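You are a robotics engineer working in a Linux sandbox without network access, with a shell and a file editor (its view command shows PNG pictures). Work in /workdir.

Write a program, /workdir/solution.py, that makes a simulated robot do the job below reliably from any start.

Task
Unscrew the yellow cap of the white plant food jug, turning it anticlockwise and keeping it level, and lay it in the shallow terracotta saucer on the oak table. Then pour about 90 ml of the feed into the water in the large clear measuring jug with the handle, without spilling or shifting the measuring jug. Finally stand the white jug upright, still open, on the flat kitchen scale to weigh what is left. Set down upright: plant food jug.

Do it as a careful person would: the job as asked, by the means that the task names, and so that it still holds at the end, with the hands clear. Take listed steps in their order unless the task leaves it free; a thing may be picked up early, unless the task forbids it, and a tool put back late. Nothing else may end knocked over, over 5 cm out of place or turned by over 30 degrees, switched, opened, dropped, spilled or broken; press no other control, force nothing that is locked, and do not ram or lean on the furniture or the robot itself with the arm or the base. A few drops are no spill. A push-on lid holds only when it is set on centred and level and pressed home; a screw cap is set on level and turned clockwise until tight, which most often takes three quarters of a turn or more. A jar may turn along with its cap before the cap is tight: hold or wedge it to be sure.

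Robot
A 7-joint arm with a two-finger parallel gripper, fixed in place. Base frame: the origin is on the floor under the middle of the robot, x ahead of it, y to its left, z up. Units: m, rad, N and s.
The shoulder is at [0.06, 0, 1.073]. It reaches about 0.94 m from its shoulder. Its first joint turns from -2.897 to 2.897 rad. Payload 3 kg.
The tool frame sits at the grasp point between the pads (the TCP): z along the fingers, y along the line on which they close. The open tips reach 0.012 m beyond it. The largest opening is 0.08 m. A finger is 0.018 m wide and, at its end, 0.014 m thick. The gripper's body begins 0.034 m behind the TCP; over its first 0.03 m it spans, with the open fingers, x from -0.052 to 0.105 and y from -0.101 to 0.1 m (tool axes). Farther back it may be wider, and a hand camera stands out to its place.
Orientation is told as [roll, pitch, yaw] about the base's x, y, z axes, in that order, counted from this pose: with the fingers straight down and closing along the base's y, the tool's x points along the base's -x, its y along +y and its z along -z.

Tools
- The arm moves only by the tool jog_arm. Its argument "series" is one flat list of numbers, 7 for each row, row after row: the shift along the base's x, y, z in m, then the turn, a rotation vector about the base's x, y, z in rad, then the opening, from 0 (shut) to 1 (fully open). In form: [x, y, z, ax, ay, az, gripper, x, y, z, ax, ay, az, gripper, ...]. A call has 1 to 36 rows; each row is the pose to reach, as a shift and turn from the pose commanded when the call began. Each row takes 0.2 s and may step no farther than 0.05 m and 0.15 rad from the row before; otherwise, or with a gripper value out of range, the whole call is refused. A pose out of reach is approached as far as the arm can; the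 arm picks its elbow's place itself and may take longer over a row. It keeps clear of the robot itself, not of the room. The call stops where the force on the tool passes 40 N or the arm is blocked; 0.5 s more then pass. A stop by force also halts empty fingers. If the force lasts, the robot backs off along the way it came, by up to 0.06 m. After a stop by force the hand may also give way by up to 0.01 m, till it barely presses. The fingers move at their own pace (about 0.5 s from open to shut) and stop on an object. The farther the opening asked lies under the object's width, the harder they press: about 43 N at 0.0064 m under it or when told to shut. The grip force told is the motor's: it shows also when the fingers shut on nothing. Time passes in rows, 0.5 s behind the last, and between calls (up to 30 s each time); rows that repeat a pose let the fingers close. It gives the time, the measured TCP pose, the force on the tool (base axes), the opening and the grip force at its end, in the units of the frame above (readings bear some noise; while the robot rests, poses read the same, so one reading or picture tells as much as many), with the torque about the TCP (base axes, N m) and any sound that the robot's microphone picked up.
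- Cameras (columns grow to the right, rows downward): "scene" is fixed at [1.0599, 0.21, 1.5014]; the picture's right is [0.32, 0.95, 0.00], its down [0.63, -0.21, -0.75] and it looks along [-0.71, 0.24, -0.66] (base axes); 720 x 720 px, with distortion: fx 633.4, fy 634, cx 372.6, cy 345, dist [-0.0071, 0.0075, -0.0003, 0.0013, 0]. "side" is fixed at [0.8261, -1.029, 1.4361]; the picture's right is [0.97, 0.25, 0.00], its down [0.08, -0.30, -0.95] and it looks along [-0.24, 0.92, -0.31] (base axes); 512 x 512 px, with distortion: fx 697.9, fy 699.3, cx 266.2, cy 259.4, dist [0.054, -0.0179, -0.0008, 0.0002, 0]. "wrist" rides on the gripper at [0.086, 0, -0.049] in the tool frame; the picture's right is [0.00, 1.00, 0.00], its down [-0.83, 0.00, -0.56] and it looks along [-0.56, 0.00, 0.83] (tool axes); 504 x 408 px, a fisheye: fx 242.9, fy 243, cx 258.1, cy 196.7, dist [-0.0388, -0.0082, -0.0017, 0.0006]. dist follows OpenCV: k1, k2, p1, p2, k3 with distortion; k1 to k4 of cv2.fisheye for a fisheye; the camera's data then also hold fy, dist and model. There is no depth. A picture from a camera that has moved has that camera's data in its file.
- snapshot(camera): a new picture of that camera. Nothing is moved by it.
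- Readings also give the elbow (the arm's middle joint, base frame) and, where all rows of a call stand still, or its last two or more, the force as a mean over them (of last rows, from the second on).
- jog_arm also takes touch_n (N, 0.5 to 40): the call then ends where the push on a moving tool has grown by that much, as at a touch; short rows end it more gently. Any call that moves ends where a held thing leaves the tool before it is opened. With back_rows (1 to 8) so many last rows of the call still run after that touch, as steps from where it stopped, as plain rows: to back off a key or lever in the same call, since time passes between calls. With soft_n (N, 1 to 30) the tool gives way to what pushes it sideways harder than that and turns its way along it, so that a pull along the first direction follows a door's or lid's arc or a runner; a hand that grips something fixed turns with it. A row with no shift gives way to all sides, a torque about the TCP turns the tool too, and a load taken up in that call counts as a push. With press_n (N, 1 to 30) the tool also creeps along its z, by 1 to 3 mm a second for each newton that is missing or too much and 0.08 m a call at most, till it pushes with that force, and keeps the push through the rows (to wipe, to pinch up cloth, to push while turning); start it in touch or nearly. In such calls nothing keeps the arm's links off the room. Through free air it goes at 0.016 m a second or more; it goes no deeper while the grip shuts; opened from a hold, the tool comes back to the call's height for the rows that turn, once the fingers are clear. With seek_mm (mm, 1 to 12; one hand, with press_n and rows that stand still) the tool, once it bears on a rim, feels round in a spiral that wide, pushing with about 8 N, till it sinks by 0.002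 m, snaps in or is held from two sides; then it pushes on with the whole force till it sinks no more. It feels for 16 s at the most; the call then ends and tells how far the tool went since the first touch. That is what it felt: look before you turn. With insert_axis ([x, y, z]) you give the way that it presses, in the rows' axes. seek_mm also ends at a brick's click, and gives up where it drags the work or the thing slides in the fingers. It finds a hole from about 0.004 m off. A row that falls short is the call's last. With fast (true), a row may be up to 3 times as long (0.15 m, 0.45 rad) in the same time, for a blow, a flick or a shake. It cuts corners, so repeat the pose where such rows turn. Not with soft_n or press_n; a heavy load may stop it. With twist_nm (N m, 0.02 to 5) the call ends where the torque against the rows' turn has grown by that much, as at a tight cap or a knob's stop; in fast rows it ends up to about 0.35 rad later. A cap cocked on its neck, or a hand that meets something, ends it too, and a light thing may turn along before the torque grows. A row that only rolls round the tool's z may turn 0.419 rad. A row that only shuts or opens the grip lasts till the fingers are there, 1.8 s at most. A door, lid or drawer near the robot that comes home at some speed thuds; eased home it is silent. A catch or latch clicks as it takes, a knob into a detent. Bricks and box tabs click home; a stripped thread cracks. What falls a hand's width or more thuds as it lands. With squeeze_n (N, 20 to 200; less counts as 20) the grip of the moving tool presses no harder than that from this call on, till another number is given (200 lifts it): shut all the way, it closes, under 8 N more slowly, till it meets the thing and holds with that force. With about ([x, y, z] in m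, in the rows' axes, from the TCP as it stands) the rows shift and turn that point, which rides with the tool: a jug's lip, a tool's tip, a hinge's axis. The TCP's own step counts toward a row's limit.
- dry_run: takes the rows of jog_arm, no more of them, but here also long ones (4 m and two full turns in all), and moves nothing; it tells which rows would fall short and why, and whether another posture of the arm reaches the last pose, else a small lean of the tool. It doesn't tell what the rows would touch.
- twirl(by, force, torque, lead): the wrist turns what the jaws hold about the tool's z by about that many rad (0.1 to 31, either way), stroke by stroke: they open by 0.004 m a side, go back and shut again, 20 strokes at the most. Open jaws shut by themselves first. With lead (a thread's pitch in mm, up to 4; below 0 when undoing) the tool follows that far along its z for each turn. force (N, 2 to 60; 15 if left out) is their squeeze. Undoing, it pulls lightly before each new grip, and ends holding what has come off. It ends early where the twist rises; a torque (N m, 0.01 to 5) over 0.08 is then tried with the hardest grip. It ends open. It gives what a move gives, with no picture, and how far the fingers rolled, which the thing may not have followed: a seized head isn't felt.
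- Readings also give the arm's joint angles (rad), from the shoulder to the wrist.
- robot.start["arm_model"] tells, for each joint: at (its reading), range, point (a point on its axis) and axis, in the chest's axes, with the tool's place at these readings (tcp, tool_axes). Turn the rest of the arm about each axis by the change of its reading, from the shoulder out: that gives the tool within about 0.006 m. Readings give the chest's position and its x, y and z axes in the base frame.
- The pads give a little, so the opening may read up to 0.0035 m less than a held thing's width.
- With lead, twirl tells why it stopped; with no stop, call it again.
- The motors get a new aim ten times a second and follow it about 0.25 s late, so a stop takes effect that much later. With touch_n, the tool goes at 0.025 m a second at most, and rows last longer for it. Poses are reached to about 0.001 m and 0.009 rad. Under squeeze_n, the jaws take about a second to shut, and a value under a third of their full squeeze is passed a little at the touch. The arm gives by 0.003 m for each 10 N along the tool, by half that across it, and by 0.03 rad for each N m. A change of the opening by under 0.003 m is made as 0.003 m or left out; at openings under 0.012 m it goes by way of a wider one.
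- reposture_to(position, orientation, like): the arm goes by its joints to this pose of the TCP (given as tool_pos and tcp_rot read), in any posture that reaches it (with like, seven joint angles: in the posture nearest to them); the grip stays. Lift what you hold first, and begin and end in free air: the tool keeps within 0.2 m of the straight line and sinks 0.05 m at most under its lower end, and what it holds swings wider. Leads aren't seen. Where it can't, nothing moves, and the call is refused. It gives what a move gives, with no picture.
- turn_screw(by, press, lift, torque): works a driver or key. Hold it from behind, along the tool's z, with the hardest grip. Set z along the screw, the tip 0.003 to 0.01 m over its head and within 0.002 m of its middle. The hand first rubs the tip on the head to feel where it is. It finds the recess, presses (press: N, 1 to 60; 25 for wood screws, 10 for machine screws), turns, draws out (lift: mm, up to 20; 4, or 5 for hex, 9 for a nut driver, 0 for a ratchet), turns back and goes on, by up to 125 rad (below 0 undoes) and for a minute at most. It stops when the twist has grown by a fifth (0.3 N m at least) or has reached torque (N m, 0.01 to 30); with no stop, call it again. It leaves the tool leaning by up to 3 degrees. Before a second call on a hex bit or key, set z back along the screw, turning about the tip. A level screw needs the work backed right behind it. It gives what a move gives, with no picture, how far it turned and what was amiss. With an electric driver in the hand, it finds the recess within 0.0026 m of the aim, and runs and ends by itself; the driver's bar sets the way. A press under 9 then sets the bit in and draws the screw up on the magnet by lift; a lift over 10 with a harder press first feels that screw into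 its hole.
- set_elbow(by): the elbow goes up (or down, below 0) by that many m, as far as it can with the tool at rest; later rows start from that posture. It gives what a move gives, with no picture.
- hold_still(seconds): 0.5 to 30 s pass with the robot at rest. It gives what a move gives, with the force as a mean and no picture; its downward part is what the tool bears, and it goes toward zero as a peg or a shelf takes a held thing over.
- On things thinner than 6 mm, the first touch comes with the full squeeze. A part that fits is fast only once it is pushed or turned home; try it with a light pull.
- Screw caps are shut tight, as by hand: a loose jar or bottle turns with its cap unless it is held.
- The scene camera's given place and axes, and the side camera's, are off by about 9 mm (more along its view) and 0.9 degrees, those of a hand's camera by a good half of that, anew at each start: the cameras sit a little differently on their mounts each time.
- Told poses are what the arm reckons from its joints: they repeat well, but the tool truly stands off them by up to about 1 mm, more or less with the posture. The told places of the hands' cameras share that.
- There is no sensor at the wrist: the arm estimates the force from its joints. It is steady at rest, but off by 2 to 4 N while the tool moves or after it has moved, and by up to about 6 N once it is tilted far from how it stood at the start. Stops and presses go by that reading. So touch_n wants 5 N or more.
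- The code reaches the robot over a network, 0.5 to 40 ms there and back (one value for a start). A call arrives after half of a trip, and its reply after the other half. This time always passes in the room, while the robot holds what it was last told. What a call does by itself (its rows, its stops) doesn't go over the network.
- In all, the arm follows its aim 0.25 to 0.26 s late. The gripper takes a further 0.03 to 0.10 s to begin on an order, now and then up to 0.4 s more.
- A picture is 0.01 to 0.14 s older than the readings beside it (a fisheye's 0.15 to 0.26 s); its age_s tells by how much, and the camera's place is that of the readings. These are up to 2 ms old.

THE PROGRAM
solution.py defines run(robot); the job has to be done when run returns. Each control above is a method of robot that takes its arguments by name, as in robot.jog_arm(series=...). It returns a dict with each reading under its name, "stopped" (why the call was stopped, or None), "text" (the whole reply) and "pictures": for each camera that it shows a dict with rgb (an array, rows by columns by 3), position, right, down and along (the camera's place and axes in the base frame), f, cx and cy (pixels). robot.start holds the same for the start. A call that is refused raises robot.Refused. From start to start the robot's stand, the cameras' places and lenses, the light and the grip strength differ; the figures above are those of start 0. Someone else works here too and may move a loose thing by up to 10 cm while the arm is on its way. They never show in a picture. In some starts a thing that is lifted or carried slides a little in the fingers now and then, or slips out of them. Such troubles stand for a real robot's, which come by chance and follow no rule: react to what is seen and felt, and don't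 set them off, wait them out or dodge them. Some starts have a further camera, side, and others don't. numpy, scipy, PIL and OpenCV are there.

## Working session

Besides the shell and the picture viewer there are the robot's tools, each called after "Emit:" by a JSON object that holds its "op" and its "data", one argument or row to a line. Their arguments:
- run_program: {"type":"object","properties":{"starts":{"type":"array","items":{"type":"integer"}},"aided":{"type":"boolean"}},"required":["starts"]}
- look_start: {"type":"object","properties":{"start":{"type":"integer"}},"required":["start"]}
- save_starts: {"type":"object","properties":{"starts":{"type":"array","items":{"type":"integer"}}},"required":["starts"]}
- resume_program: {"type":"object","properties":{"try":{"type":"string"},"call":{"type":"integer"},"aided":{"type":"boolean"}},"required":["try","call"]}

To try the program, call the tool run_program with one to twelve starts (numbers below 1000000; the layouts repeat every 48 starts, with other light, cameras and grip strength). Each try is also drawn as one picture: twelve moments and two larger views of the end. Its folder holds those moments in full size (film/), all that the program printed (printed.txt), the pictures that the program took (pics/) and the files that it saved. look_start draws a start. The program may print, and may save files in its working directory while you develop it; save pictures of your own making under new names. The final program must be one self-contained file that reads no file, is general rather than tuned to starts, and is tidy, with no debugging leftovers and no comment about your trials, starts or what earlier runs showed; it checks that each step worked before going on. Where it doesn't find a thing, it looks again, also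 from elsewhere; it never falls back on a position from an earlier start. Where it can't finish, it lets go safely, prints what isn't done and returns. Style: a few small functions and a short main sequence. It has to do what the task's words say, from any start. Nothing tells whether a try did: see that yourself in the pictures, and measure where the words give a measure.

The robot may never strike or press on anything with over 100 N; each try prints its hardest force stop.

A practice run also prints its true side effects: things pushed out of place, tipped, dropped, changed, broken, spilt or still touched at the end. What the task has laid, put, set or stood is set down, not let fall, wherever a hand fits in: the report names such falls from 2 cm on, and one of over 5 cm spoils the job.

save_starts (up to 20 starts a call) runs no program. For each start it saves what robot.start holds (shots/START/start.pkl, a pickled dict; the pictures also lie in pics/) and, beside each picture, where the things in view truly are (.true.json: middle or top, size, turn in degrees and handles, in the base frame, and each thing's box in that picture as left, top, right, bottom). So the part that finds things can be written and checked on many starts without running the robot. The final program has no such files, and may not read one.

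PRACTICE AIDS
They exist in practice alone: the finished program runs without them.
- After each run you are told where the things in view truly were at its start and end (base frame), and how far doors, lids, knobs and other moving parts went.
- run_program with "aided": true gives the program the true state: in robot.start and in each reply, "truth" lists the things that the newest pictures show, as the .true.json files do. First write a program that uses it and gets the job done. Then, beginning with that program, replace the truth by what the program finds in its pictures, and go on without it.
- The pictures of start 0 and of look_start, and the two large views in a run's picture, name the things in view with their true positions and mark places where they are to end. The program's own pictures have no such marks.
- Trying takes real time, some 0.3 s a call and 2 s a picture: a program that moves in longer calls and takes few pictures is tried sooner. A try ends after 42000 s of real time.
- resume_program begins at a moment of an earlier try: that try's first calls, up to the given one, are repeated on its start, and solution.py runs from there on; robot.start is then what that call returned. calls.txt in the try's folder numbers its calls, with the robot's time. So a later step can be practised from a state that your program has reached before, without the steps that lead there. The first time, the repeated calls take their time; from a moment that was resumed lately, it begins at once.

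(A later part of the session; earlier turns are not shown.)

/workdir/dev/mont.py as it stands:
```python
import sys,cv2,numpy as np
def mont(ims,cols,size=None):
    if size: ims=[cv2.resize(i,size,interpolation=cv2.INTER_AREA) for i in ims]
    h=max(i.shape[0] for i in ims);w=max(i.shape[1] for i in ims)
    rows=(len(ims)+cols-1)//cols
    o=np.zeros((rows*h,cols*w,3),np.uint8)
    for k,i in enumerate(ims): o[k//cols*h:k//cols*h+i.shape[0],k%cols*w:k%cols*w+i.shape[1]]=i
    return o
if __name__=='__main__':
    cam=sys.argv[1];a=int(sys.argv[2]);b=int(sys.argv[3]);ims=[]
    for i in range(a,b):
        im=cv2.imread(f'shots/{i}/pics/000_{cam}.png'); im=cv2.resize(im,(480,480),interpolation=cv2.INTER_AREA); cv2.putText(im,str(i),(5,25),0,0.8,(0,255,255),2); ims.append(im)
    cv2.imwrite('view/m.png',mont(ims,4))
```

```bash
cd /workdir; ls; ls dev runs; wc -l dev/main.py dev/wrap.py; sed -n 1,420p dev/main.py
```

```text
dev
pics
runs
shots
solution.py
start0
view
dev:
crop.py
data.py
e1.py
e10.py
e11.py
e12.py
e13.py
e14.py
e15.py
e16.py
e17.py
e18.py
e19.py
e2.py
e3.py
e4.py
e5.py
e6.py
e7.py
e8.py
e9.py
fix.pkl
geo.py
lib.py
main.py
mont.py
pm.py
pv.py
sv.py
t1.py
t2.py
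t3.py
t4.py
t5.py
tab.py
vis.py
wrap.py

runs:
004_start0
005_start0
006_start0
007_start0
007_start1
007_start2
007_start3
008_start0
009_start0
009_start3
010_start0
011_start4
012_start4
013_start0
014_start0
015_start0
016_start0
017_start0
018_start0
019_start0
020_start0
020_start1
020_start10
020_start11
020_start2
020_start3
020_start4
020_start5
020_start6
020_start7
020_start8
020_start9
021_start0
021_start1
021_start1006
021_start137
021_start16
021_start2
021_start29
021_start3
021_start5023
021_start77778
021_start9
021_start912345
022_start3
  722 dev/main.py
   35 dev/wrap.py
  757 total
"""Uncap the plant food jug, lay the cap in the saucer, pour 90 ml into the measuring jug, and weigh the rest."""
import cv2
import numpy as np
from scipy.optimize import least_squares, minimize
from scipy.spatial.transform import Rotation

UP = np.array([0.0, 0.0, 1.0])
SHOULDER = np.array([0.06, 0.0, 0.0])       # the floor under the first joint
LENS = np.array([0.086, 0.0, -0.049])       # the wrist camera's place and line of sight, in tool axes
SIGHT = np.array([-0.56, 0.0, 0.83])
TABLE_Z = 0.72
PAN_Z = TABLE_Z + 0.018
RIM_Z = TABLE_Z + 0.145                     # the measuring jug's rim
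CAP_RADIUS, CAP_HEIGHT = 0.024, 0.022
CAP_TOP = 0.191                             # above the jug's foot
CAP_GRIP = 0.009                            # the pads hold the cap this far under its top
# The jug's own axes start under the neck, at its foot: x leads from the handle to the front, z up.
HANDLE = np.array([-0.045, 0.0, 0.109])
LIP = np.array([0.0215, 0.0, 0.187])
TOE = np.array([0.06, 0.0, 0.0])
DOSE = 90.0                                 # ml


class Failed(Exception):
    """A step did not work."""


# ---------------------------------------------------------------- geometry

def unit(angle):
    return np.stack([np.cos(angle), np.sin(angle), np.zeros_like(angle)], -1)


def at(point, z):
    return np.array([point[0], point[1], z])


def wrap(angle, middle=0.0):
    return (angle - middle + np.pi) % (2 * np.pi) - np.pi + middle


def bearing(point):
    return np.arctan2(point[..., 1], point[..., 0] - SHOULDER[0])


def reach(point):
    return np.hypot(point[..., 1], point[..., 0] - SHOULDER[0])


def polar(angle, radius, z):
    return at(SHOULDER + radius * unit(angle), z)


def spin(vector):
    return Rotation.from_rotvec(vector).as_matrix()


def hand(yaw, pitch=0.0):
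    """Tool axes: fingers down, then raised by `pitch` with the camera on top, then turned by `yaw`."""
    return spin(yaw * UP) @ spin([0, pitch, 0]) @ np.diag([-1.0, 1.0, -1.0])


def circle(centre, radius, count=72):
    return centre + radius * unit(np.linspace(0, 2 * np.pi, count, endpoint=False))


def slab(back, front, z, half=0.0415, corner=0.016):
    return np.vstack([circle(np.array([x, y, z]), corner, 16)
                      for x in (back + corner, front - corner) for y in (corner - half, half - corner)])


def ball(x, z, radius=0.012):
    return np.vstack([circle(np.array([x, 0, z + radius * np.sin(a)]), radius * np.cos(a), 12)
                      for a in np.linspace(-1.2, 1.2, 5)])


JUG_PARTS = [np.vstack(part) for part in (
    (slab(-0.059, 0.059, 0.004), slab(-0.059, 0.059, 0.082)),
    (slab(-0.012, 0.059, 0.08), slab(-0.012, 0.059, 0.125), circle(0.16 * UP, 0.023)),
    (circle(0.16 * UP, 0.0215), circle(0.178 * UP, 0.0215)),
    (ball(-0.045, 0.085), ball(-0.045, 0.12)),
    (ball(-0.045, 0.12), ball(-0.036, 0.137)),
    (ball(-0.036, 0.137), ball(-0.015, 0.148)))]


# ---------------------------------------------------------------- seeing

class View:
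    """A picture with its camera model. `fix` corrects the camera's told place and axes."""

    def __init__(self, picture, fix=np.zeros(6)):
        self.picture = picture
        told = np.array([picture[key] for key in ("right", "down", "along")], float)
        self.position = np.array(picture["position"]) + fix[:3] @ told
        self.axes = spin(fix[3:]) @ told
        self.focus = np.array([picture["f"], picture.get("fy", picture["f"])])
        self.middle = np.array([picture["cx"], picture["cy"]])
        self.fisheye = picture.get("model") == "fisheye"
        self.terms = [1.0] + list(picture.get("dist", [])[:4 if self.fisheye else 2])

    @property
    def rgb(self):
        return np.asarray(self.picture["rgb"], np.float32)

    def bend(self, angle):
        """How far from the picture's middle, in focal lengths, a ray this far off the axis lands."""
        r = angle if self.fisheye else np.tan(np.minimum(angle, 1.0))
        return r * np.polyval(self.terms[::-1], r * r)

    def project(self, points):
        q = (points - self.position) @ self.axes.T
        side = np.hypot(q[..., 0], q[..., 1]) + 1e-12
        angle = np.minimum(np.arctan2(side, q[..., 2]), 1.5)
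        return q[..., :2] * (self.bend(angle) / side)[..., None] * self.focus + self.middle

    def on_level(self, pixel, z):
        q = (pixel - self.middle) / self.focus
        side = np.hypot(*q) + 1e-12
        angles = np.linspace(0, 1.5 if self.fisheye else 1.0, 600)
        angle = np.interp(side, self.bend(angles), angles)
        ray = np.append(q / side * np.sin(angle), np.cos(angle)) @ self.axes
        return self.position + ray * (z - self.position[2]) / min(ray[2], -0.05)

    def sample(self, image, points):
        pixels = self.project(points).astype(np.float32)
        return cv2.remap(image, pixels[..., 0], pixels[..., 1], cv2.INTER_LINEAR)

    def yellow(self):
        r, g, b = cv2.split(cv2.GaussianBlur(self.rgb, (0, 0), 0.7))
        return (np.minimum(r, g) - b) / (np.maximum(r, g) + 25) * (r > 0.9 * g) * (g > 0.62 * r)

    def white(self):
        return np.clip((self.rgb.min(2) / (self.rgb.max(2) + 20) - 0.5) / 0.22, 0, 1)


def blobs(mask, least):
    """The outlines of the mask's patches that span at least so many pixels."""
    outlines = cv2.findContours(mask.astype(np.uint8), cv2.RETR_LIST, cv2.CHAIN_APPROX_NONE)[0]
    return [o[:, 0].astype(np.float32) for o in outlines if cv2.contourArea(cv2.convexHull(o)) >= least]


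def round_patches(view, mask, z, radius):
    """Where on level z lie the mask's patches that have about this radius."""
    for outline in blobs(mask, 30):
        pixel, size = cv2.minEnclosingCircle(outline)
        point = view.on_level(np.array(pixel), z)
        expected = cv2.minEnclosingCircle(view.project(circle(point, radius)).astype(np.float32))[1]
        if 0.7 < size / expected < 1.5 and cv2.contourArea(outline) > 1.5 * size ** 2 and reach(point) < 1.0:
            yield point


def tops_white_jug(view, point):
    return view.sample(view.white(), circle(point - 0.06 * UP, 0.036)[None]).mean() > 0.3


def spot_cap(view):
    """Roughly the top of the yellow cap that sits on a white jug."""
    patches = round_patches(view, view.yellow() > 0.36, TABLE_Z + CAP_TOP + 0.015, CAP_RADIUS)
    return next((p for p in patches if tops_white_jug(view, p)), None)


def spot_loose_cap(view):
    """The middle of the cap where it lies at the table's height."""
    return next(round_patches(view, view.yellow() > 0.4, TABLE_Z + 0.018, CAP_RADIUS), None)


def spot_mouth(view):
    """The dark mouth of the open jug."""
    patches = round_patches(view, view.rgb.max(2) < 0.45 * np.percentile(view.rgb, 95), TABLE_Z + 0.175, 0.02)
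    return next((p for p in patches if tops_white_jug(view, p)), None)


def extents(pixels):
    """How far the pixels reach in 16 directions: right, down, left and up are 0, 4, 8 and 12."""
    return (pixels @ unit(np.arange(16) * np.pi / 8)[:, :2].T).max(0)


def cap_extents(view, top):
    rings = ((0, CAP_RADIUS - 0.0015), (0.002, CAP_RADIUS), (CAP_HEIGHT, CAP_RADIUS))
    return extents(view.project(np.vstack([circle(top - depth * UP, radius) for depth, radius in rings])))


def cap_outline(view, top):
    """The extents of the yellow patch that best suits a cap about there."""
    fine = cv2.resize(view.yellow(), None, fx=3, fy=3, interpolation=cv2.INTER_CUBIC)
    expected = cap_extents(view, top)
    width = expected[0] + expected[8]
    found = [extents((outline - 1) / 3) for outline in blobs(fine > 0.28, 2.5 * width ** 2)]
    found = [e for e in found if e[0] + e[8] < 1.6 * width and np.abs(e - expected).max() < 1.5 * width]
    return min(found, key=lambda e: np.abs(e - expected).max(), default=None)


def fit_cap(pictures, top, fix):
    """The top of a level cap and the camera's correction, which only several pictures may change."""
    outlines = [cap_outline(View(p, fix), top) for p in pictures]
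    if any(outline is None for outline in outlines):
        return None, fix
    leeway = np.repeat([0.014, 0.018], 3) * (1 if len(pictures) > 1 else 0.001)

    def misfit(x):
        gaps = [cap_extents(View(p, x[3:9]), x[:3]) + x[9] - o for p, o in zip(pictures, outlines)]
        return np.concatenate(gaps + [(x[3:9] - fix) / leeway, [x[9] / 0.5]])

    best = least_squares(misfit, np.r_[top, fix, 0], loss="soft_l1", f_scale=0.5, x_scale=[0.001] * 9 + [1])
    return (best.x[:3], best.x[3:9]) if np.abs(best.fun[:-7]).mean() < 1.6 else (None, fix)


def plan_grid(centre, size, step=0.002):
    offsets = np.arange(-size, size + step / 2, step)
    return centre + np.stack([*np.meshgrid(offsets, offsets), np.zeros((len(offsets),) * 2)], -1)


def grid_under(view, z):
    return plan_grid(at(view.on_level(view.middle, z), z), 0.46)


def ring_map(view, grid, radius, z):
    """For each cell of the grid, how well the edges on level z form a circle round it."""
    plan = np.log(view.sample(cv2.GaussianBlur(view.rgb, (0, 0), 0.7), grid * [1, 1, 0] + z * UP) + 15)
    gy, gx = np.gradient(cv2.GaussianBlur(plan, (0, 0), 0.6), 0.002, axis=(0, 1))
    weight = 1 / ((gx * gx + gy * gy).sum(2) + 200)
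    x, y, _ = np.moveaxis(plan_grid(np.zeros(3), 0.084), 2, 0)
    ring = np.exp(-((np.hypot(x, y) - radius) / 0.0025) ** 2)
    kernel = ring / ring.sum() * np.exp(2j * np.arctan2(y, x))
    return (cv2.filter2D((gx * gx - gy * gy).sum(2) * weight, -1, kernel.real)
            + cv2.filter2D(2 * (gx * gy).sum(2) * weight, -1, kernel.imag))


def redness(view, grid, blur):
    """How red the things at the grid's cells look, where 1 is the table's wood."""
    r, g, _ = cv2.split(view.sample(view.rgb, grid))
    red = (r - g) / (r + 15)
    return cv2.GaussianBlur(red / np.median(np.append(red[red > 0.25], 0.4)), (0, 0), blur / 0.002)


def peak(score, grid, least):
    best = np.unravel_index(np.argmax(score), score.shape)
    return grid[best] if score[best] > least else None


def spot_saucer(view):
    grid = grid_under(view, TABLE_Z + 0.008)
    rings = ring_map(view, grid, 0.074, TABLE_Z + 0.028) + 0.5 * ring_map(view, grid, 0.056, TABLE_Z + 0.009)
    return peak(rings * (redness(view, grid, 0.025) > 0.6), grid, 0.62)


def spot_beaker(view):
    """The measuring jug: a wide rim above a disc of water, with wood all round."""
    grid = grid_under(view, TABLE_Z + 0.015)
    rims, water = ring_map(view, grid, 0.06, RIM_Z), ring_map(view, grid, 0.051, TABLE_Z + 0.03)
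    return peak(np.minimum(rims + water, 3.5 * rims) * (redness(view, grid, 0.08) > 0.45), grid, 0.7)


def spot_scale(view):
    """The middle of the pan, which lies a little off the white slab's middle, away from the display."""
    grid = grid_under(view, PAN_Z)
    white = cv2.morphologyEx(view.sample(view.white(), grid), cv2.MORPH_OPEN, np.ones((5, 5)))
    for outline in blobs(white > 0.5, 6000):
        cell, sides, angle = cv2.minAreaRect(outline)
        if np.abs(np.sort(sides) * 0.002 - [0.17, 0.22]).max() < 0.025:
            middle = grid[0, 0] + np.append(cell, 0) * 0.002
            length = unit(np.radians(angle + (90 if sides[0] < sides[1] else 0)))
            strip = plan_grid(np.zeros(3), 1, 0.05) @ [0.06 * np.cross(UP, length), 0.015 * length, UP]
            busy = [view.sample(view.rgb, middle + end * 0.085 * length + strip).std((0, 1)).sum() for end in (1, -1)]
            return middle + length * (-0.017 if busy[0] > busy[1] else 0.017)
    return None


def spot_parking(view, saucer):
    """Bare table where the jug is in easy reach and out of the arm's way to the saucer."""
    grid = grid_under(view, TABLE_Z)
    room = 0.002 * cv2.distanceTransform((redness(view, grid, 0.002) > 0.6).astype(np.uint8), cv2.DIST_L2, 5)
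    handy = (bearing(grid) < bearing(saucer) - 0.45) & (np.abs(reach(grid) - 0.67) < 0.09)
    return peak(handy * (np.minimum(room, 0.1) - 0.1 * np.abs(reach(grid) - 0.68)), grid, 0.062)


class JugOutline:
    """Scores how well a pose of the jug puts its outline on the white edges in some views."""

    def __init__(self, views):
        self.views = views
        whites = [np.maximum(view.white(), view.yellow() > 0.4) for view in views]
        self.edges = [cv2.GaussianBlur(w, (0, 0), 1) - cv2.GaussianBlur(w, (0, 0), 3) for w in whites]

    def score(self, foot, axes):
        total = 0.0
        for view, edges in zip(self.views, self.edges):
            mask = np.zeros(edges.shape, np.uint8)
            for part in JUG_PARTS:
                corners = np.round(16 * view.project(foot + part @ axes.T)).astype(np.int32)
                cv2.fillConvexPoly(mask, cv2.convexHull(corners), 255, cv2.LINE_AA, 4)
            total += np.vdot(edges, mask.astype(np.float32)) / 255
        return total

    def heading(self, foot, choices=np.radians(np.arange(0, 360, 3))):
        return max(choices, key=lambda heading: self.score(foot, spin(heading * UP)))

    def refine(self, pose_of, steps):
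        """The best pose near pose_of(0), searched in steps of about these sizes."""
        best = np.zeros(len(steps))
        for size in (1.0, -0.5):
            simplex = best + np.vstack([0 * best, size * np.diag(steps)])
            best = minimize(lambda x: -self.score(*pose_of(x)), best, method="Nelder-Mead",
                            options={"initial_simplex": simplex, "maxfev": 40 * len(steps)}).x
        return pose_of(best)


# ---------------------------------------------------------------- moving

class Arm:
    """Keeps the commanded pose, the last readings and the wrist camera's correction."""

    def __init__(self, robot):
        self.robot, self.grip, self.fix = robot, 1.0, np.zeros(6)
        self.read(robot.start)
        self.resync()

    def read(self, reply):
        self.tcp = np.array(reply["tool_pos"])
        self.axes = Rotation.from_euler("xyz", reply["tcp_rot"]).as_matrix() @ hand(0)
        self.push = reply["ft_force"][2]
        self.width = reply["opening"]
        self.roll = reply["joint angles"][6]

    def resync(self):
        self.aim = self.tcp, self.axes

    def follow(self, poses, **options):
        """Run through the poses; False if the arm was stopped."""
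        for first in range(0, len(poses), 36):
            (place, axes), part = self.aim, poses[first:first + 36]
            rows = [[*(p - place), *Rotation.from_matrix(a @ axes.T).as_rotvec(), self.grip] for p, a in part]
            reply = self.robot.jog_arm(series=np.ravel(rows).tolist(), **options)
            self.read(reply)
            if reply["stopped"]:
                self.resync()
                return False
            self.aim = part[-1]
        return True

    def shift(self, offset, turn=0.0, step=0.004, **options):
        """Go straight by the offset, turning about the vertical."""
        place, axes = self.aim
        count = int(max(np.linalg.norm(offset) / step, abs(turn) / 0.03)) + 1
        shares = np.arange(1, count + 1) / count
        return self.follow([(place + s * offset, spin(s * turn * UP) @ axes) for s in shares], **options)

    def travel(self, goal, axes=None, speed=0.045):
        """Swing smoothly round the shoulder to a pose in free air; False if the arm was stopped."""
        start, now = self.aim
        axes = now if axes is None else axes
        yaws = [wrap(np.arctan2(-now[0, 1], now[1, 1]), bearing(start) - self.roll),
                wrap(np.arctan2(-axes[0, 1], axes[1, 1]), bearing(goal) + 0.35)]
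        turn = (yaws[1] - yaws[0]) * UP
        lean = Rotation.from_matrix(spin(-turn) @ axes @ now.T).as_rotvec()
        ends = np.array([[bearing(p), reach(p), p[2]] for p in (start, goal)])
        length = np.linalg.norm((ends[1] - ends[0]) * [ends[:, 1].max(), 1, 1])
        count = int(1.5 * max(length, (abs(turn[2]) + np.linalg.norm(lean)) / 3.2) / speed) + 2
        shares = np.minimum(np.arange(1, count + 3) / count, 1)
        if not self.follow([(polar(*(ends[0] + s * (ends[1] - ends[0]))), spin(s * turn) @ spin(s * lean) @ now)
                            for s in shares ** 2 * (3 - 2 * shares)]):
            return False
        self.resync()
        return np.linalg.norm(self.tcp - goal) < 0.02

    def go(self, goal, axes=None, speed=0.045):
        if not self.travel(goal, axes, speed):
            raise Failed("the arm did not get to %s" % np.round(goal, 2))

    def jaws(self, opening, rows=4, **options):
        self.grip = opening
        self.follow([self.aim] * rows, **options)

    def lower(self, force, depth):
        """Sink step by step until something bears this much more of the load; False if nothing does."""
        self.shift(-0.002 * UP)
        free = self.push
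        for _ in range(int(depth / 0.002)):
            if not self.shift(-0.002 * UP) or self.push - free > force:
                return True
        return False

    def look(self):
        return View(self.robot.snapshot(camera="wrist")["pictures"]["wrist"], self.fix)

    def look_at(self, point, side, pitch, distance):
        axes = hand(bearing(point) + side, pitch)
        self.go(point - axes @ (LENS + distance * SIGHT), axes)
        return self.look()

    def look_down(self, point):
        return self.look_at(polar(bearing(point), np.clip(reach(point), 0.55, 0.8), TABLE_Z), 2.7, 0.55, 0.45)


def locate(arm, spot, near, name):
    """Look for a thing from above, near a place and then to both sides, until two pictures agree."""
    for aside in (0.0, 0.4, -0.4, 0.8, -0.8):
        first = spot(arm.look_down(polar(bearing(near) + aside, 0.7 if aside else reach(near), TABLE_Z)))
        second = None if first is None else spot(arm.look_down(first))
        if second is not None and np.linalg.norm(second - first) < 0.04:
            return second
    raise Failed("the %s was not found" % name)


# ---------------------------------------------------------------- the cap

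def first_guess(robot):
    """Where a fixed camera shows the cap, or else a place ahead of the hand."""
    found = [spot_cap(View(picture)) for picture in robot.start["pictures"].values()]
    return next((p for p in found if p is not None), polar(bearing(np.array(robot.start["tool_pos"])), 0.65, TABLE_Z))


def survey_jug(arm, near):
    """The cap's top and the jug's heading, from views all round that also calibrate the wrist camera."""
    for _ in range(3):
        near = locate(arm, spot_cap, near, "capped jug")
        sides = ((2.7, 0.5, 0.26), (2.7, 0.0, 0.18), (1.3, 0.0, 0.24), (0.0, -0.4, 0.21), (-1.0, 0.0, 0.26))
        pictures = [arm.look_at(near, *side).picture for side in sides]
        top, arm.fix = fit_cap(pictures, near, arm.fix)
        if top is not None:
```

```bash
cd /workdir; sed -n 420,1000p dev/main.py; echo ------; cat dev/wrap.py
```

```text
        if top is not None:
            return top, JugOutline([View(p, arm.fix) for p in pictures]).heading(top - CAP_TOP * UP)
    raise Failed("the cap does not show upright and at rest")


def reach_round_cap(arm, top, axes):
    """Set the open fingers round the cap; False if it is no longer there."""
    arm.grip = 1.0
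    arm.go(top + 0.06 * UP, axes)
    seen = fit_cap([arm.look().picture], top, arm.fix)[0]
    if seen is None or np.linalg.norm(seen - top) > 0.012:
        return False
    arm.shift(at(seen, arm.tcp[2] - 0.03) - arm.tcp, step=0.01)
    return arm.shift((top[2] - CAP_GRIP - arm.tcp[2]) * UP, touch_n=12)


def cap_slide(arm):
    """How far the cap has slid down the pads, or None if it is out of them."""
    top = fit_cap([arm.look().picture], arm.tcp + CAP_GRIP * UP, arm.fix)[0] if arm.width > 0.042 else None
    return None if top is None else arm.tcp[2] + CAP_GRIP - top[2]


def let_cap_go(arm):
    arm.jaws(1.0)
    arm.shift(0.07 * UP, step=0.01)
    arm.resync()


def loosen_cap(arm, heading):
    """Press the jug down so that it stays while the cap turns. Gives its new heading and whether the cap gave."""
    arm.jaws(0.0, rows=12, press_n=30)
    arm.resync()
    arm.shift(-0.0015 * UP)
    turn = 0.9 if arm.shift(0 * UP, turn=0.9) else 0.0
    arm.jaws(0.0, rows=12, press_n=1)
    arm.resync()
    foot = arm.tcp - (CAP_TOP - CAP_GRIP) * UP
    turned = JugOutline([arm.look()]).heading(foot, heading + np.arange(-0.1, 1.0, 0.03))
    return turned, turn - (turned - heading) > 0.45


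def carry_by_cap(arm, place, turn):
    """Lift the jug, take it low over the table and stand it at the place, turned. False if it slipped."""
    resting = arm.push
    arm.shift(0.02 * UP)
    slide = cap_slide(arm)
    firm = slide is not None and slide < 0.006 and arm.push < resting - 8
    arrived = firm and arm.travel(at(place, arm.tcp[2]), spin(turn * UP) @ arm.axes, speed=0.025)
    if arrived:
        arm.shift((place[2] + CAP_TOP - CAP_GRIP + 0.022 - arm.tcp[2]) * UP)
    if arm.width > 0.042 and arm.push < resting - 8:
        arm.lower(14, 0.07)
    let_cap_go(arm)
    return arrived


def easy_heading(place):
    """The jug's heading that suits the arm when it holds the handle from the side."""
    return bearing(place) - 0.22


def loosen_and_park(arm, near):
    """Loosen the cap, then move the jug out of the arm's way to the saucer. Gives the cap's top and the saucer."""
    top, heading = survey_jug(arm, near)
    saucer = locate(arm, spot_saucer, top, "saucer")
    place = spot_parking(arm.look_down(polar(bearing(saucer) - 0.65, 0.7, TABLE_Z)), saucer)
    place = locate(arm, spot_scale, top, "scale") if place is None else place
    loose = False
    for _ in range(5):
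        roll = wrap(easy_heading(place) - heading) - (bearing(place) - bearing(top))
        if reach_round_cap(arm, top, hand(bearing(top) + (0.8 if loose else 0.0) - roll / 2)):
            arm.jaws(0.0, squeeze_n=200)
            if not loose and arm.width > 0.042:
                heading, loose = loosen_cap(arm, heading)
            if loose and carry_by_cap(arm, place, wrap(easy_heading(place) - heading)):
                return place + CAP_TOP * UP, saucer
        let_cap_go(arm)
        top, heading = survey_jug(arm, arm.tcp)
    raise Failed("the jug kept slipping" if loose else "the cap would not loosen")


def unscrew_cap(arm, top):
    """Spin the loosened cap off and lift it clear of the neck."""
    for _ in range(4):
        if not reach_round_cap(arm, top, hand(bearing(top) + 0.8)):
            let_cap_go(arm)
            top = survey_jug(arm, top)[0]
            continue
        arm.read(arm.robot.twirl(by=-8, lead=-3, force=20))
        arm.resync()
        arm.jaws(0.0, rows=6, squeeze_n=25)
        top, resting = arm.tcp + CAP_GRIP * UP, arm.push
        arm.shift(0.008 * UP)
        if arm.push > resting - 9:
            arm.shift(0.022 * UP)
            slide = cap_slide(arm)
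            if slide is not None and slide < 0.007:
                return
            if slide is None and fit_cap([arm.look().picture], top, arm.fix)[0] is None:
                return
            arm.shift(-max(0.03 - (slide or 0.03), 0) * UP)
        else:
            arm.shift(-0.008 * UP)
        let_cap_go(arm)
    raise Failed("the cap would not come off")


def leaning_hand(point):
    """Fingers that lean outward as much as it takes to reach the point at the table's height."""
    return hand(bearing(point) + np.pi, np.interp(reach(point), [0.7, 0.85], [0.0, 0.61]))


def pick_up_cap(arm):
    arm.grip = 1.0
    arm.shift(0.05 * UP, step=0.02)
    cap = locate(arm, spot_loose_cap, arm.tcp, "dropped cap")
    arm.go(cap + 0.06 * UP, leaning_hand(cap))
    arm.shift(-0.06 * UP, touch_n=8)
    arm.jaws(0.0, rows=6, squeeze_n=25)
    arm.shift(0.06 * UP, step=0.01)


def release_cap(arm):
    """Set the held cap down. If it clings to a pad, hold it against the ground and draw that pad away."""
    held = cap_outline(arm.look(), arm.tcp + CAP_GRIP * UP)
    side = 0
    for _ in range(4):
        arm.lower(5, 0.05)
        arm.jaws(0.85)
        if side:
            arm.shift(-0.002 * UP)
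            arm.shift(0.012 * side * arm.axes[:, 1], step=0.002)
        arm.shift(0.02 * UP)
        arm.shift(-0.012 * side * arm.axes[:, 1])
        now = cap_outline(arm.look(), arm.tcp + CAP_GRIP * UP)
        if held is None or now is None or now[4] < held[4] - 10:
            return
        side = np.sign(now[0] - now[8] - held[0] + held[8])


def lay_cap_in_saucer(arm, saucer):
    for _ in range(3):
        arm.shift(0.04 * UP, step=0.01)
        arm.travel(polar(bearing(saucer), 0.68, TABLE_Z + 0.2), hand(bearing(saucer) + np.pi, 0.5), speed=0.035)
        seen = spot_saucer(arm.look())
        saucer = locate(arm, spot_saucer, saucer, "saucer") if seen is None else seen
        target = polar(bearing(saucer), min(reach(saucer) - 0.02, 0.875), TABLE_Z + 0.065)
        if arm.width > 0.015 and arm.travel(target + 0.04 * UP, leaning_hand(target), speed=0.03):
            arm.shift(-0.04 * UP, step=0.01)
            release_cap(arm)
        arm.go(polar(bearing(saucer), reach(arm.tcp) - 0.04, TABLE_Z + 0.16))
        view = arm.look_down(saucer)
        cap, seen = spot_loose_cap(view), spot_saucer(view)
        saucer = saucer if seen is None else seen
        if cap is not None and np.linalg.norm((cap - saucer)[:2]) < 0.05:
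            return
        pick_up_cap(arm)
    raise Failed("the cap did not stay in the saucer")


# ---------------------------------------------------------------- the open jug

def survey_open_jug(arm, near):
    """The pose of the open jug where it stands."""
    mouth = locate(arm, spot_mouth, near, "open jug")
    outline = JugOutline([arm.look_at(mouth, *side) for side in ((1.2, 0.0, 0.24), (-0.2, -0.3, 0.22), (-1.6, 0.45, 0.22))])
    foot = at(mouth, near[2] - CAP_TOP)
    heading = outline.heading(foot)
    return outline.refine(lambda x: (foot + at(x, 0), spin((heading + x[2]) * UP)), [0.003, 0.003, 0.04])


class Hold:
    """How the jug sits in the hand."""

    def __init__(self, arm, foot, axes):
        self.foot, self.axes = arm.axes.T @ (foot - arm.tcp), arm.axes.T @ axes

    def jug(self, arm):
        return arm.tcp + arm.axes @ self.foot, arm.axes @ self.axes

    def tool(self, foot, axes):
        return foot - axes @ self.axes.T @ self.foot, axes @ self.axes.T


def seen_hold(arm, hold):
    """The hold as the wrist camera shows it now: the jug may have sagged or slid on the pads."""
    foot, axes = hold.jug(arm)

    def pose_of(x):
        return arm.tcp + spin(x[:3]) @ (foot - arm.tcp) + x[3] * axes[:, 2], spin(x[:3]) @ axes

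    return Hold(arm, *JugOutline([arm.look()]).refine(pose_of, [0.04, 0.04, 0.04, 0.003]))


def withdraw(arm, foot_z):
    """Open the jaws a little and draw the finger level out of the handle."""
    arm.jaws(0.42)
    outward = -at(arm.axes[:, 2], 0)
    arm.shift(0.004 * outward + (foot_z + HANDLE[2] - arm.aim[0][2]) * UP)
    arm.shift(0.03 * outward, step=0.003)
    arm.shift(0.06 * outward, step=0.015)
    arm.resync()


def take_by_handle(arm, top):
    """Lift the open jug with one finger through its handle, coming from the side and a little from behind."""
    for _ in range(3):
        foot, axes = survey_open_jug(arm, top)
        grip = hand(np.arctan2(axes[1, 0], axes[0, 0]) - np.radians(115), np.radians(89))
        handle, inward = foot + axes @ HANDLE, grip[:, 2]
        arm.grip = 0.4
        arm.go(handle - 0.12 * inward + 0.12 * UP, grip)
        mouth = spot_mouth(arm.look())
        if mouth is None or np.linalg.norm((mouth - foot)[:2]) < 0.02:
            arm.go(handle - 0.1 * inward)
            arm.go(handle - 0.035 * inward, speed=0.02)
            arm.shift(handle - arm.tcp, step=0.003)
            arm.jaws(0.0, squeeze_n=200)
            hold, resting = Hold(arm, foot, axes), arm.push
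            arm.look()
            if 0.019 < arm.width < 0.028:
                arm.shift(0.024 * UP, step=0.003)
                if arm.width > 0.019 and arm.push < resting - 10:
                    return seen_hold(arm, hold)
                arm.shift(-0.024 * UP, step=0.003)
            withdraw(arm, foot[2])
        arm.go(at(arm.tcp, TABLE_Z + 0.33))
    raise Failed("the handle could not be gripped")


def carry(arm, hold, foot, heading):
    """Take the jug upright to a place, gently."""
    arm.go(*hold.tool(foot, spin(heading * UP)), speed=0.025)


def stand_on_scale(arm, hold, pan):
    carry(arm, hold, at(pan, hold.jug(arm)[0][2]), easy_heading(pan))
    hold = seen_hold(arm, hold)
    carry(arm, hold, pan + 0.012 * UP, easy_heading(pan))
    if not arm.lower(16, 0.04):
        raise Failed("the scale did not take the jug's weight")
    withdraw(arm, pan[2])
    arm.go(arm.tcp + 0.1 * UP)
    mouth = spot_mouth(arm.look())
    arm.go(arm.tcp + 0.12 * UP)
    if mouth is None or np.linalg.norm((mouth - pan)[:2]) > 0.05:
        raise Failed("the jug does not show upright on the scale")


def pouring_pose(beaker, tilt):
    """The tilted jug with its lip and its lowest edge both over the measuring jug, as low as is safe."""
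    heading = bearing(beaker) + 0.1
    axes = spin(heading * UP) @ spin([0, tilt, 0])
    lead = min(0.032, (axes @ (LIP - TOE)) @ unit(heading) / 2)
    foot = beaker + lead * unit(heading) - axes @ LIP
    return at(foot, RIM_Z + 0.018 - (axes @ TOE)[2]), axes


def tilt_jug(arm, hold, beaker, start, end, seconds):
    shares = np.linspace(0, 1, int(round(seconds / 0.2)) + 1)[1:]
    return arm.follow([hold.tool(*pouring_pose(beaker, np.radians(start + s * (end - start)))) for s in shares])


def watch_beaker(arm, hold, beaker):
    """A view of the measuring jug from low beside it, past the jug in the hand."""
    foot = polar(bearing(beaker) - 0.36, reach(beaker) - 0.03, TABLE_Z + 0.065)
    carry(arm, hold, at(foot, hold.jug(arm)[0][2]), easy_heading(foot))
    carry(arm, hold, foot, easy_heading(foot))
    return arm.look()


def pour(arm, hold, beaker):
    watch_beaker(arm, hold, beaker)
    hold = seen_hold(arm, hold)
    foot, axes = pouring_pose(beaker, 0.0)
    arm.go(at(arm.tcp, hold.tool(foot, axes)[0][2]), speed=0.025)
    arm.go(*hold.tool(foot, axes), speed=0.025)
    do_pour(arm, hold, beaker)
    watch_beaker(arm, hold, beaker)
    return hold


def do_pour(arm, hold, beaker):
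    tilt_jug(arm, hold, beaker, 0, 20, 2.4)
    arm.look()
    tilt_jug(arm, hold, beaker, 20, 0, 2.4)


def run(robot):
    arm = Arm(robot)
    try:
        top, saucer = loosen_and_park(arm, first_guess(robot))
        unscrew_cap(arm, top)
        lay_cap_in_saucer(arm, saucer)
        beaker = locate(arm, spot_beaker, polar(bearing(saucer) + 0.3, 0.7, TABLE_Z), "measuring jug")
        pan = locate(arm, spot_scale, polar(bearing(top) + 0.25, 0.7, TABLE_Z), "scale")
        hold = take_by_handle(arm, top)
        arm.shift(0.04 * UP)
        hold = pour(arm, hold, beaker)
        stand_on_scale(arm, hold, pan)
        print("Done.")
    except (Failed, robot.Refused) as trouble:
        print("Not finished:", trouble)
------


# ---- development wrapper
import pickle, sys, time, inspect, traceback
np.set_printoptions(precision=4, suppress=True, linewidth=200)
class Abort(BaseException): pass
class Spy:
    def __init__(s, robot):
        s.robot, s.start, s.Refused, s.log, s.truth, s.t0, s.n = robot, robot.start, robot.Refused, [], {}, time.time(), 0
        s.last = {k: v for k, v in robot.start.items() if k != 'pictures'}; s.fix = None
    def __getattr__(s, name):
        def call(**kw):
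            if time.time() - s.t0 > LIMIT: print('WATCHDOG'); raise Abort
            where = [f for f in inspect.stack(0)[1:] if f.filename.endswith('solution.py')]
            t = time.time(); r = getattr(s.robot, name)(**kw); s.n += 1
            for x in r.get('truth') or []: s.truth[x['name']] = x
            if 'tool_pos' in r: s.last = {k: v for k, v in r.items() if k not in ('pictures', 'truth')}
            arm = next((f.frame.f_locals['self'] for f in where if type(f.frame.f_locals.get('self')).__name__ == 'Arm'), None)
            s.log.append(dict(n=s.n, call=name, stack=[f.function for f in where][::-1], real=time.time() - t, r=s.last, truth=dict(s.truth),
                              pic=(r.get('pictures') or {}).get(kw.get('camera')), fix=None if arm is None else arm.fix.copy(),
                              hold=next(((h.foot, h.axes) for f in where if (h := f.frame.f_locals.get('hold')) is not None), None)))
            if name != 'snapshot' and r.get('stopped') and name != 'twirl': print(s.n, 'stop in', s.log[-1]['stack'][2:], r['stopped'][:60])
            if time.time() - t > 20:
                open('slow.txt', 'a').write('%d %s t=%s real=%.0f\n' % (s.n, name, s.last['t'], time.time() - t)); pickle.dump(s.log, open('log.pkl', 'wb'))
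            j = s.truth.get('plant food jug')
            if j and j['tilt'] > 14 and 'do_pour' not in s.log[-1]['stack'] and 'pour_once' not in s.log[-1]['stack']: print('JUG TILTED', s.log[-1]['stack']); raise Abort
            return r
        return call
LIMIT = 1500
_run = run
def run(robot):
    spy = Spy(robot)
    try: _run(spy)
    except Abort: pass
    finally: pickle.dump(spy.log, open('log.pkl', 'wb'))
```

```bash
cd /workdir; cat dev/t5.py; cat dev/data.py; cat dev/pm.py; cat dev/sv.py; nproc; free -g
```

```text
from main import *; from data import *
F=pickle.load(open('dev/fix.pkl','rb'))
class Rb: pass
bad=[]
for k in range(60):
    r=Rb(); r.start=pickle.load(open(f'shots/{k}/start.pkl','rb')); J=np.array([(0.46,0.531),(0.424,0.495),(0.353,0.566),(0.424,0.566),(0.353,0.495),(0.389,0.531)][k%6])
    bad.append(int(np.linalg.norm(first_guess(r)[:2]-J)*1e3))
print(bad)
def e(p,T): return None if p is None else ((p-T)[:2]*1e3).round()
for s,S in runs():
    if 'mj0' not in S: continue
    tr=S['cap4'][1]; V={k:View(S[k][0],F[s]) for k in S if S[k][0]['model']=='fisheye'}; J=np.array(tr['lid']['centre'])
    Sa=np.array(tr['plant saucer']['centre']); M=np.array(tr['measuring jug']['centre'])-0.01*unit(np.radians(85)); P=np.array(tr['kitchen scale pan']['top']); C=np.array(S['mouth0'][1]['plant food jug']['centre'])
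    print(s,'cap',e(spot_cap(V['cap0']),J),'S',e(spot_saucer(V['cap0']),Sa),e(spot_saucer(V['saucer2']),Sa),'M',e(spot_beaker(V['cap0']),M),e(spot_beaker(V['mj0']),M),'P',e(spot_scale(V['cap0']),P),'park',e(spot_parking(V['park'],Sa),C),'mouth',[e(spot_mouth(V[k]),C) for k in ('mouth0','mouth2','side0')],'loose',e(spot_loose_cap(V['mj0']),Sa))
import pickle,glob,numpy as np
np.set_printoptions(precision=1,suppress=True,linewidth=200)
def runs(n='021'):
    for d in sorted(glob.glob(f'runs/{n}_*')):
        yield d.split('start')[1],{t:(c,tr,r) for t,c,tr,r in pickle.load(open(d+'/shots.pkl','rb'))}
import sys,glob,cv2
from mont import mont
# pm.py cols scale files...
cols=int(sys.argv[1]); sc=float(sys.argv[2]); ims=[]
for f in sys.argv[3:]:
    im=cv2.imread(f); im=cv2.resize(im,None,fx=sc,fy=sc,interpolation=cv2.INTER_CUBIC if sc>1 else cv2.INTER_AREA); cv2.putText(im,f.split('/')[-1][:-4],(5,18),0,0.55,(0,255,255),1); ims.append(im)
cv2.imwrite('view/m.png',mont(ims,cols))
import sys,pickle,cv2,numpy as np; from mont import mont
# sv.py cols scale run starts tags
cols,sc=int(sys.argv[1]),float(sys.argv[2]); ims=[]
for s in sys.argv[4].split(','):
    S=pickle.load(open(f'runs/{sys.argv[3]}_start{s}/shots.pkl','rb'))
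    for tag,c,tr,r in S:
        if any(tag.startswith(t) for t in sys.argv[5].split(',')):
            im=cv2.resize(np.asarray(c['rgb'])[:,:,::-1].copy(),None,fx=sc,fy=sc,interpolation=cv2.INTER_CUBIC if sc>1 else cv2.INTER_AREA); cv2.putText(im,s+' '+tag,(5,18),0,0.55,(0,255,255),1); ims.append(im)
cv2.imwrite('view/m.png',mont(ims,cols))
2
               total        used        free      shared  buff/cache   available
Mem:               3           0           3           0           0           3
Swap:              0           0           0
```

```bash
cd /workdir; PYTHONPATH=$PYTHONPATH:dev python3 dev/sv.py 4 0.75 021 0,3,9 side,mouth0
```

```text
(no output)
```

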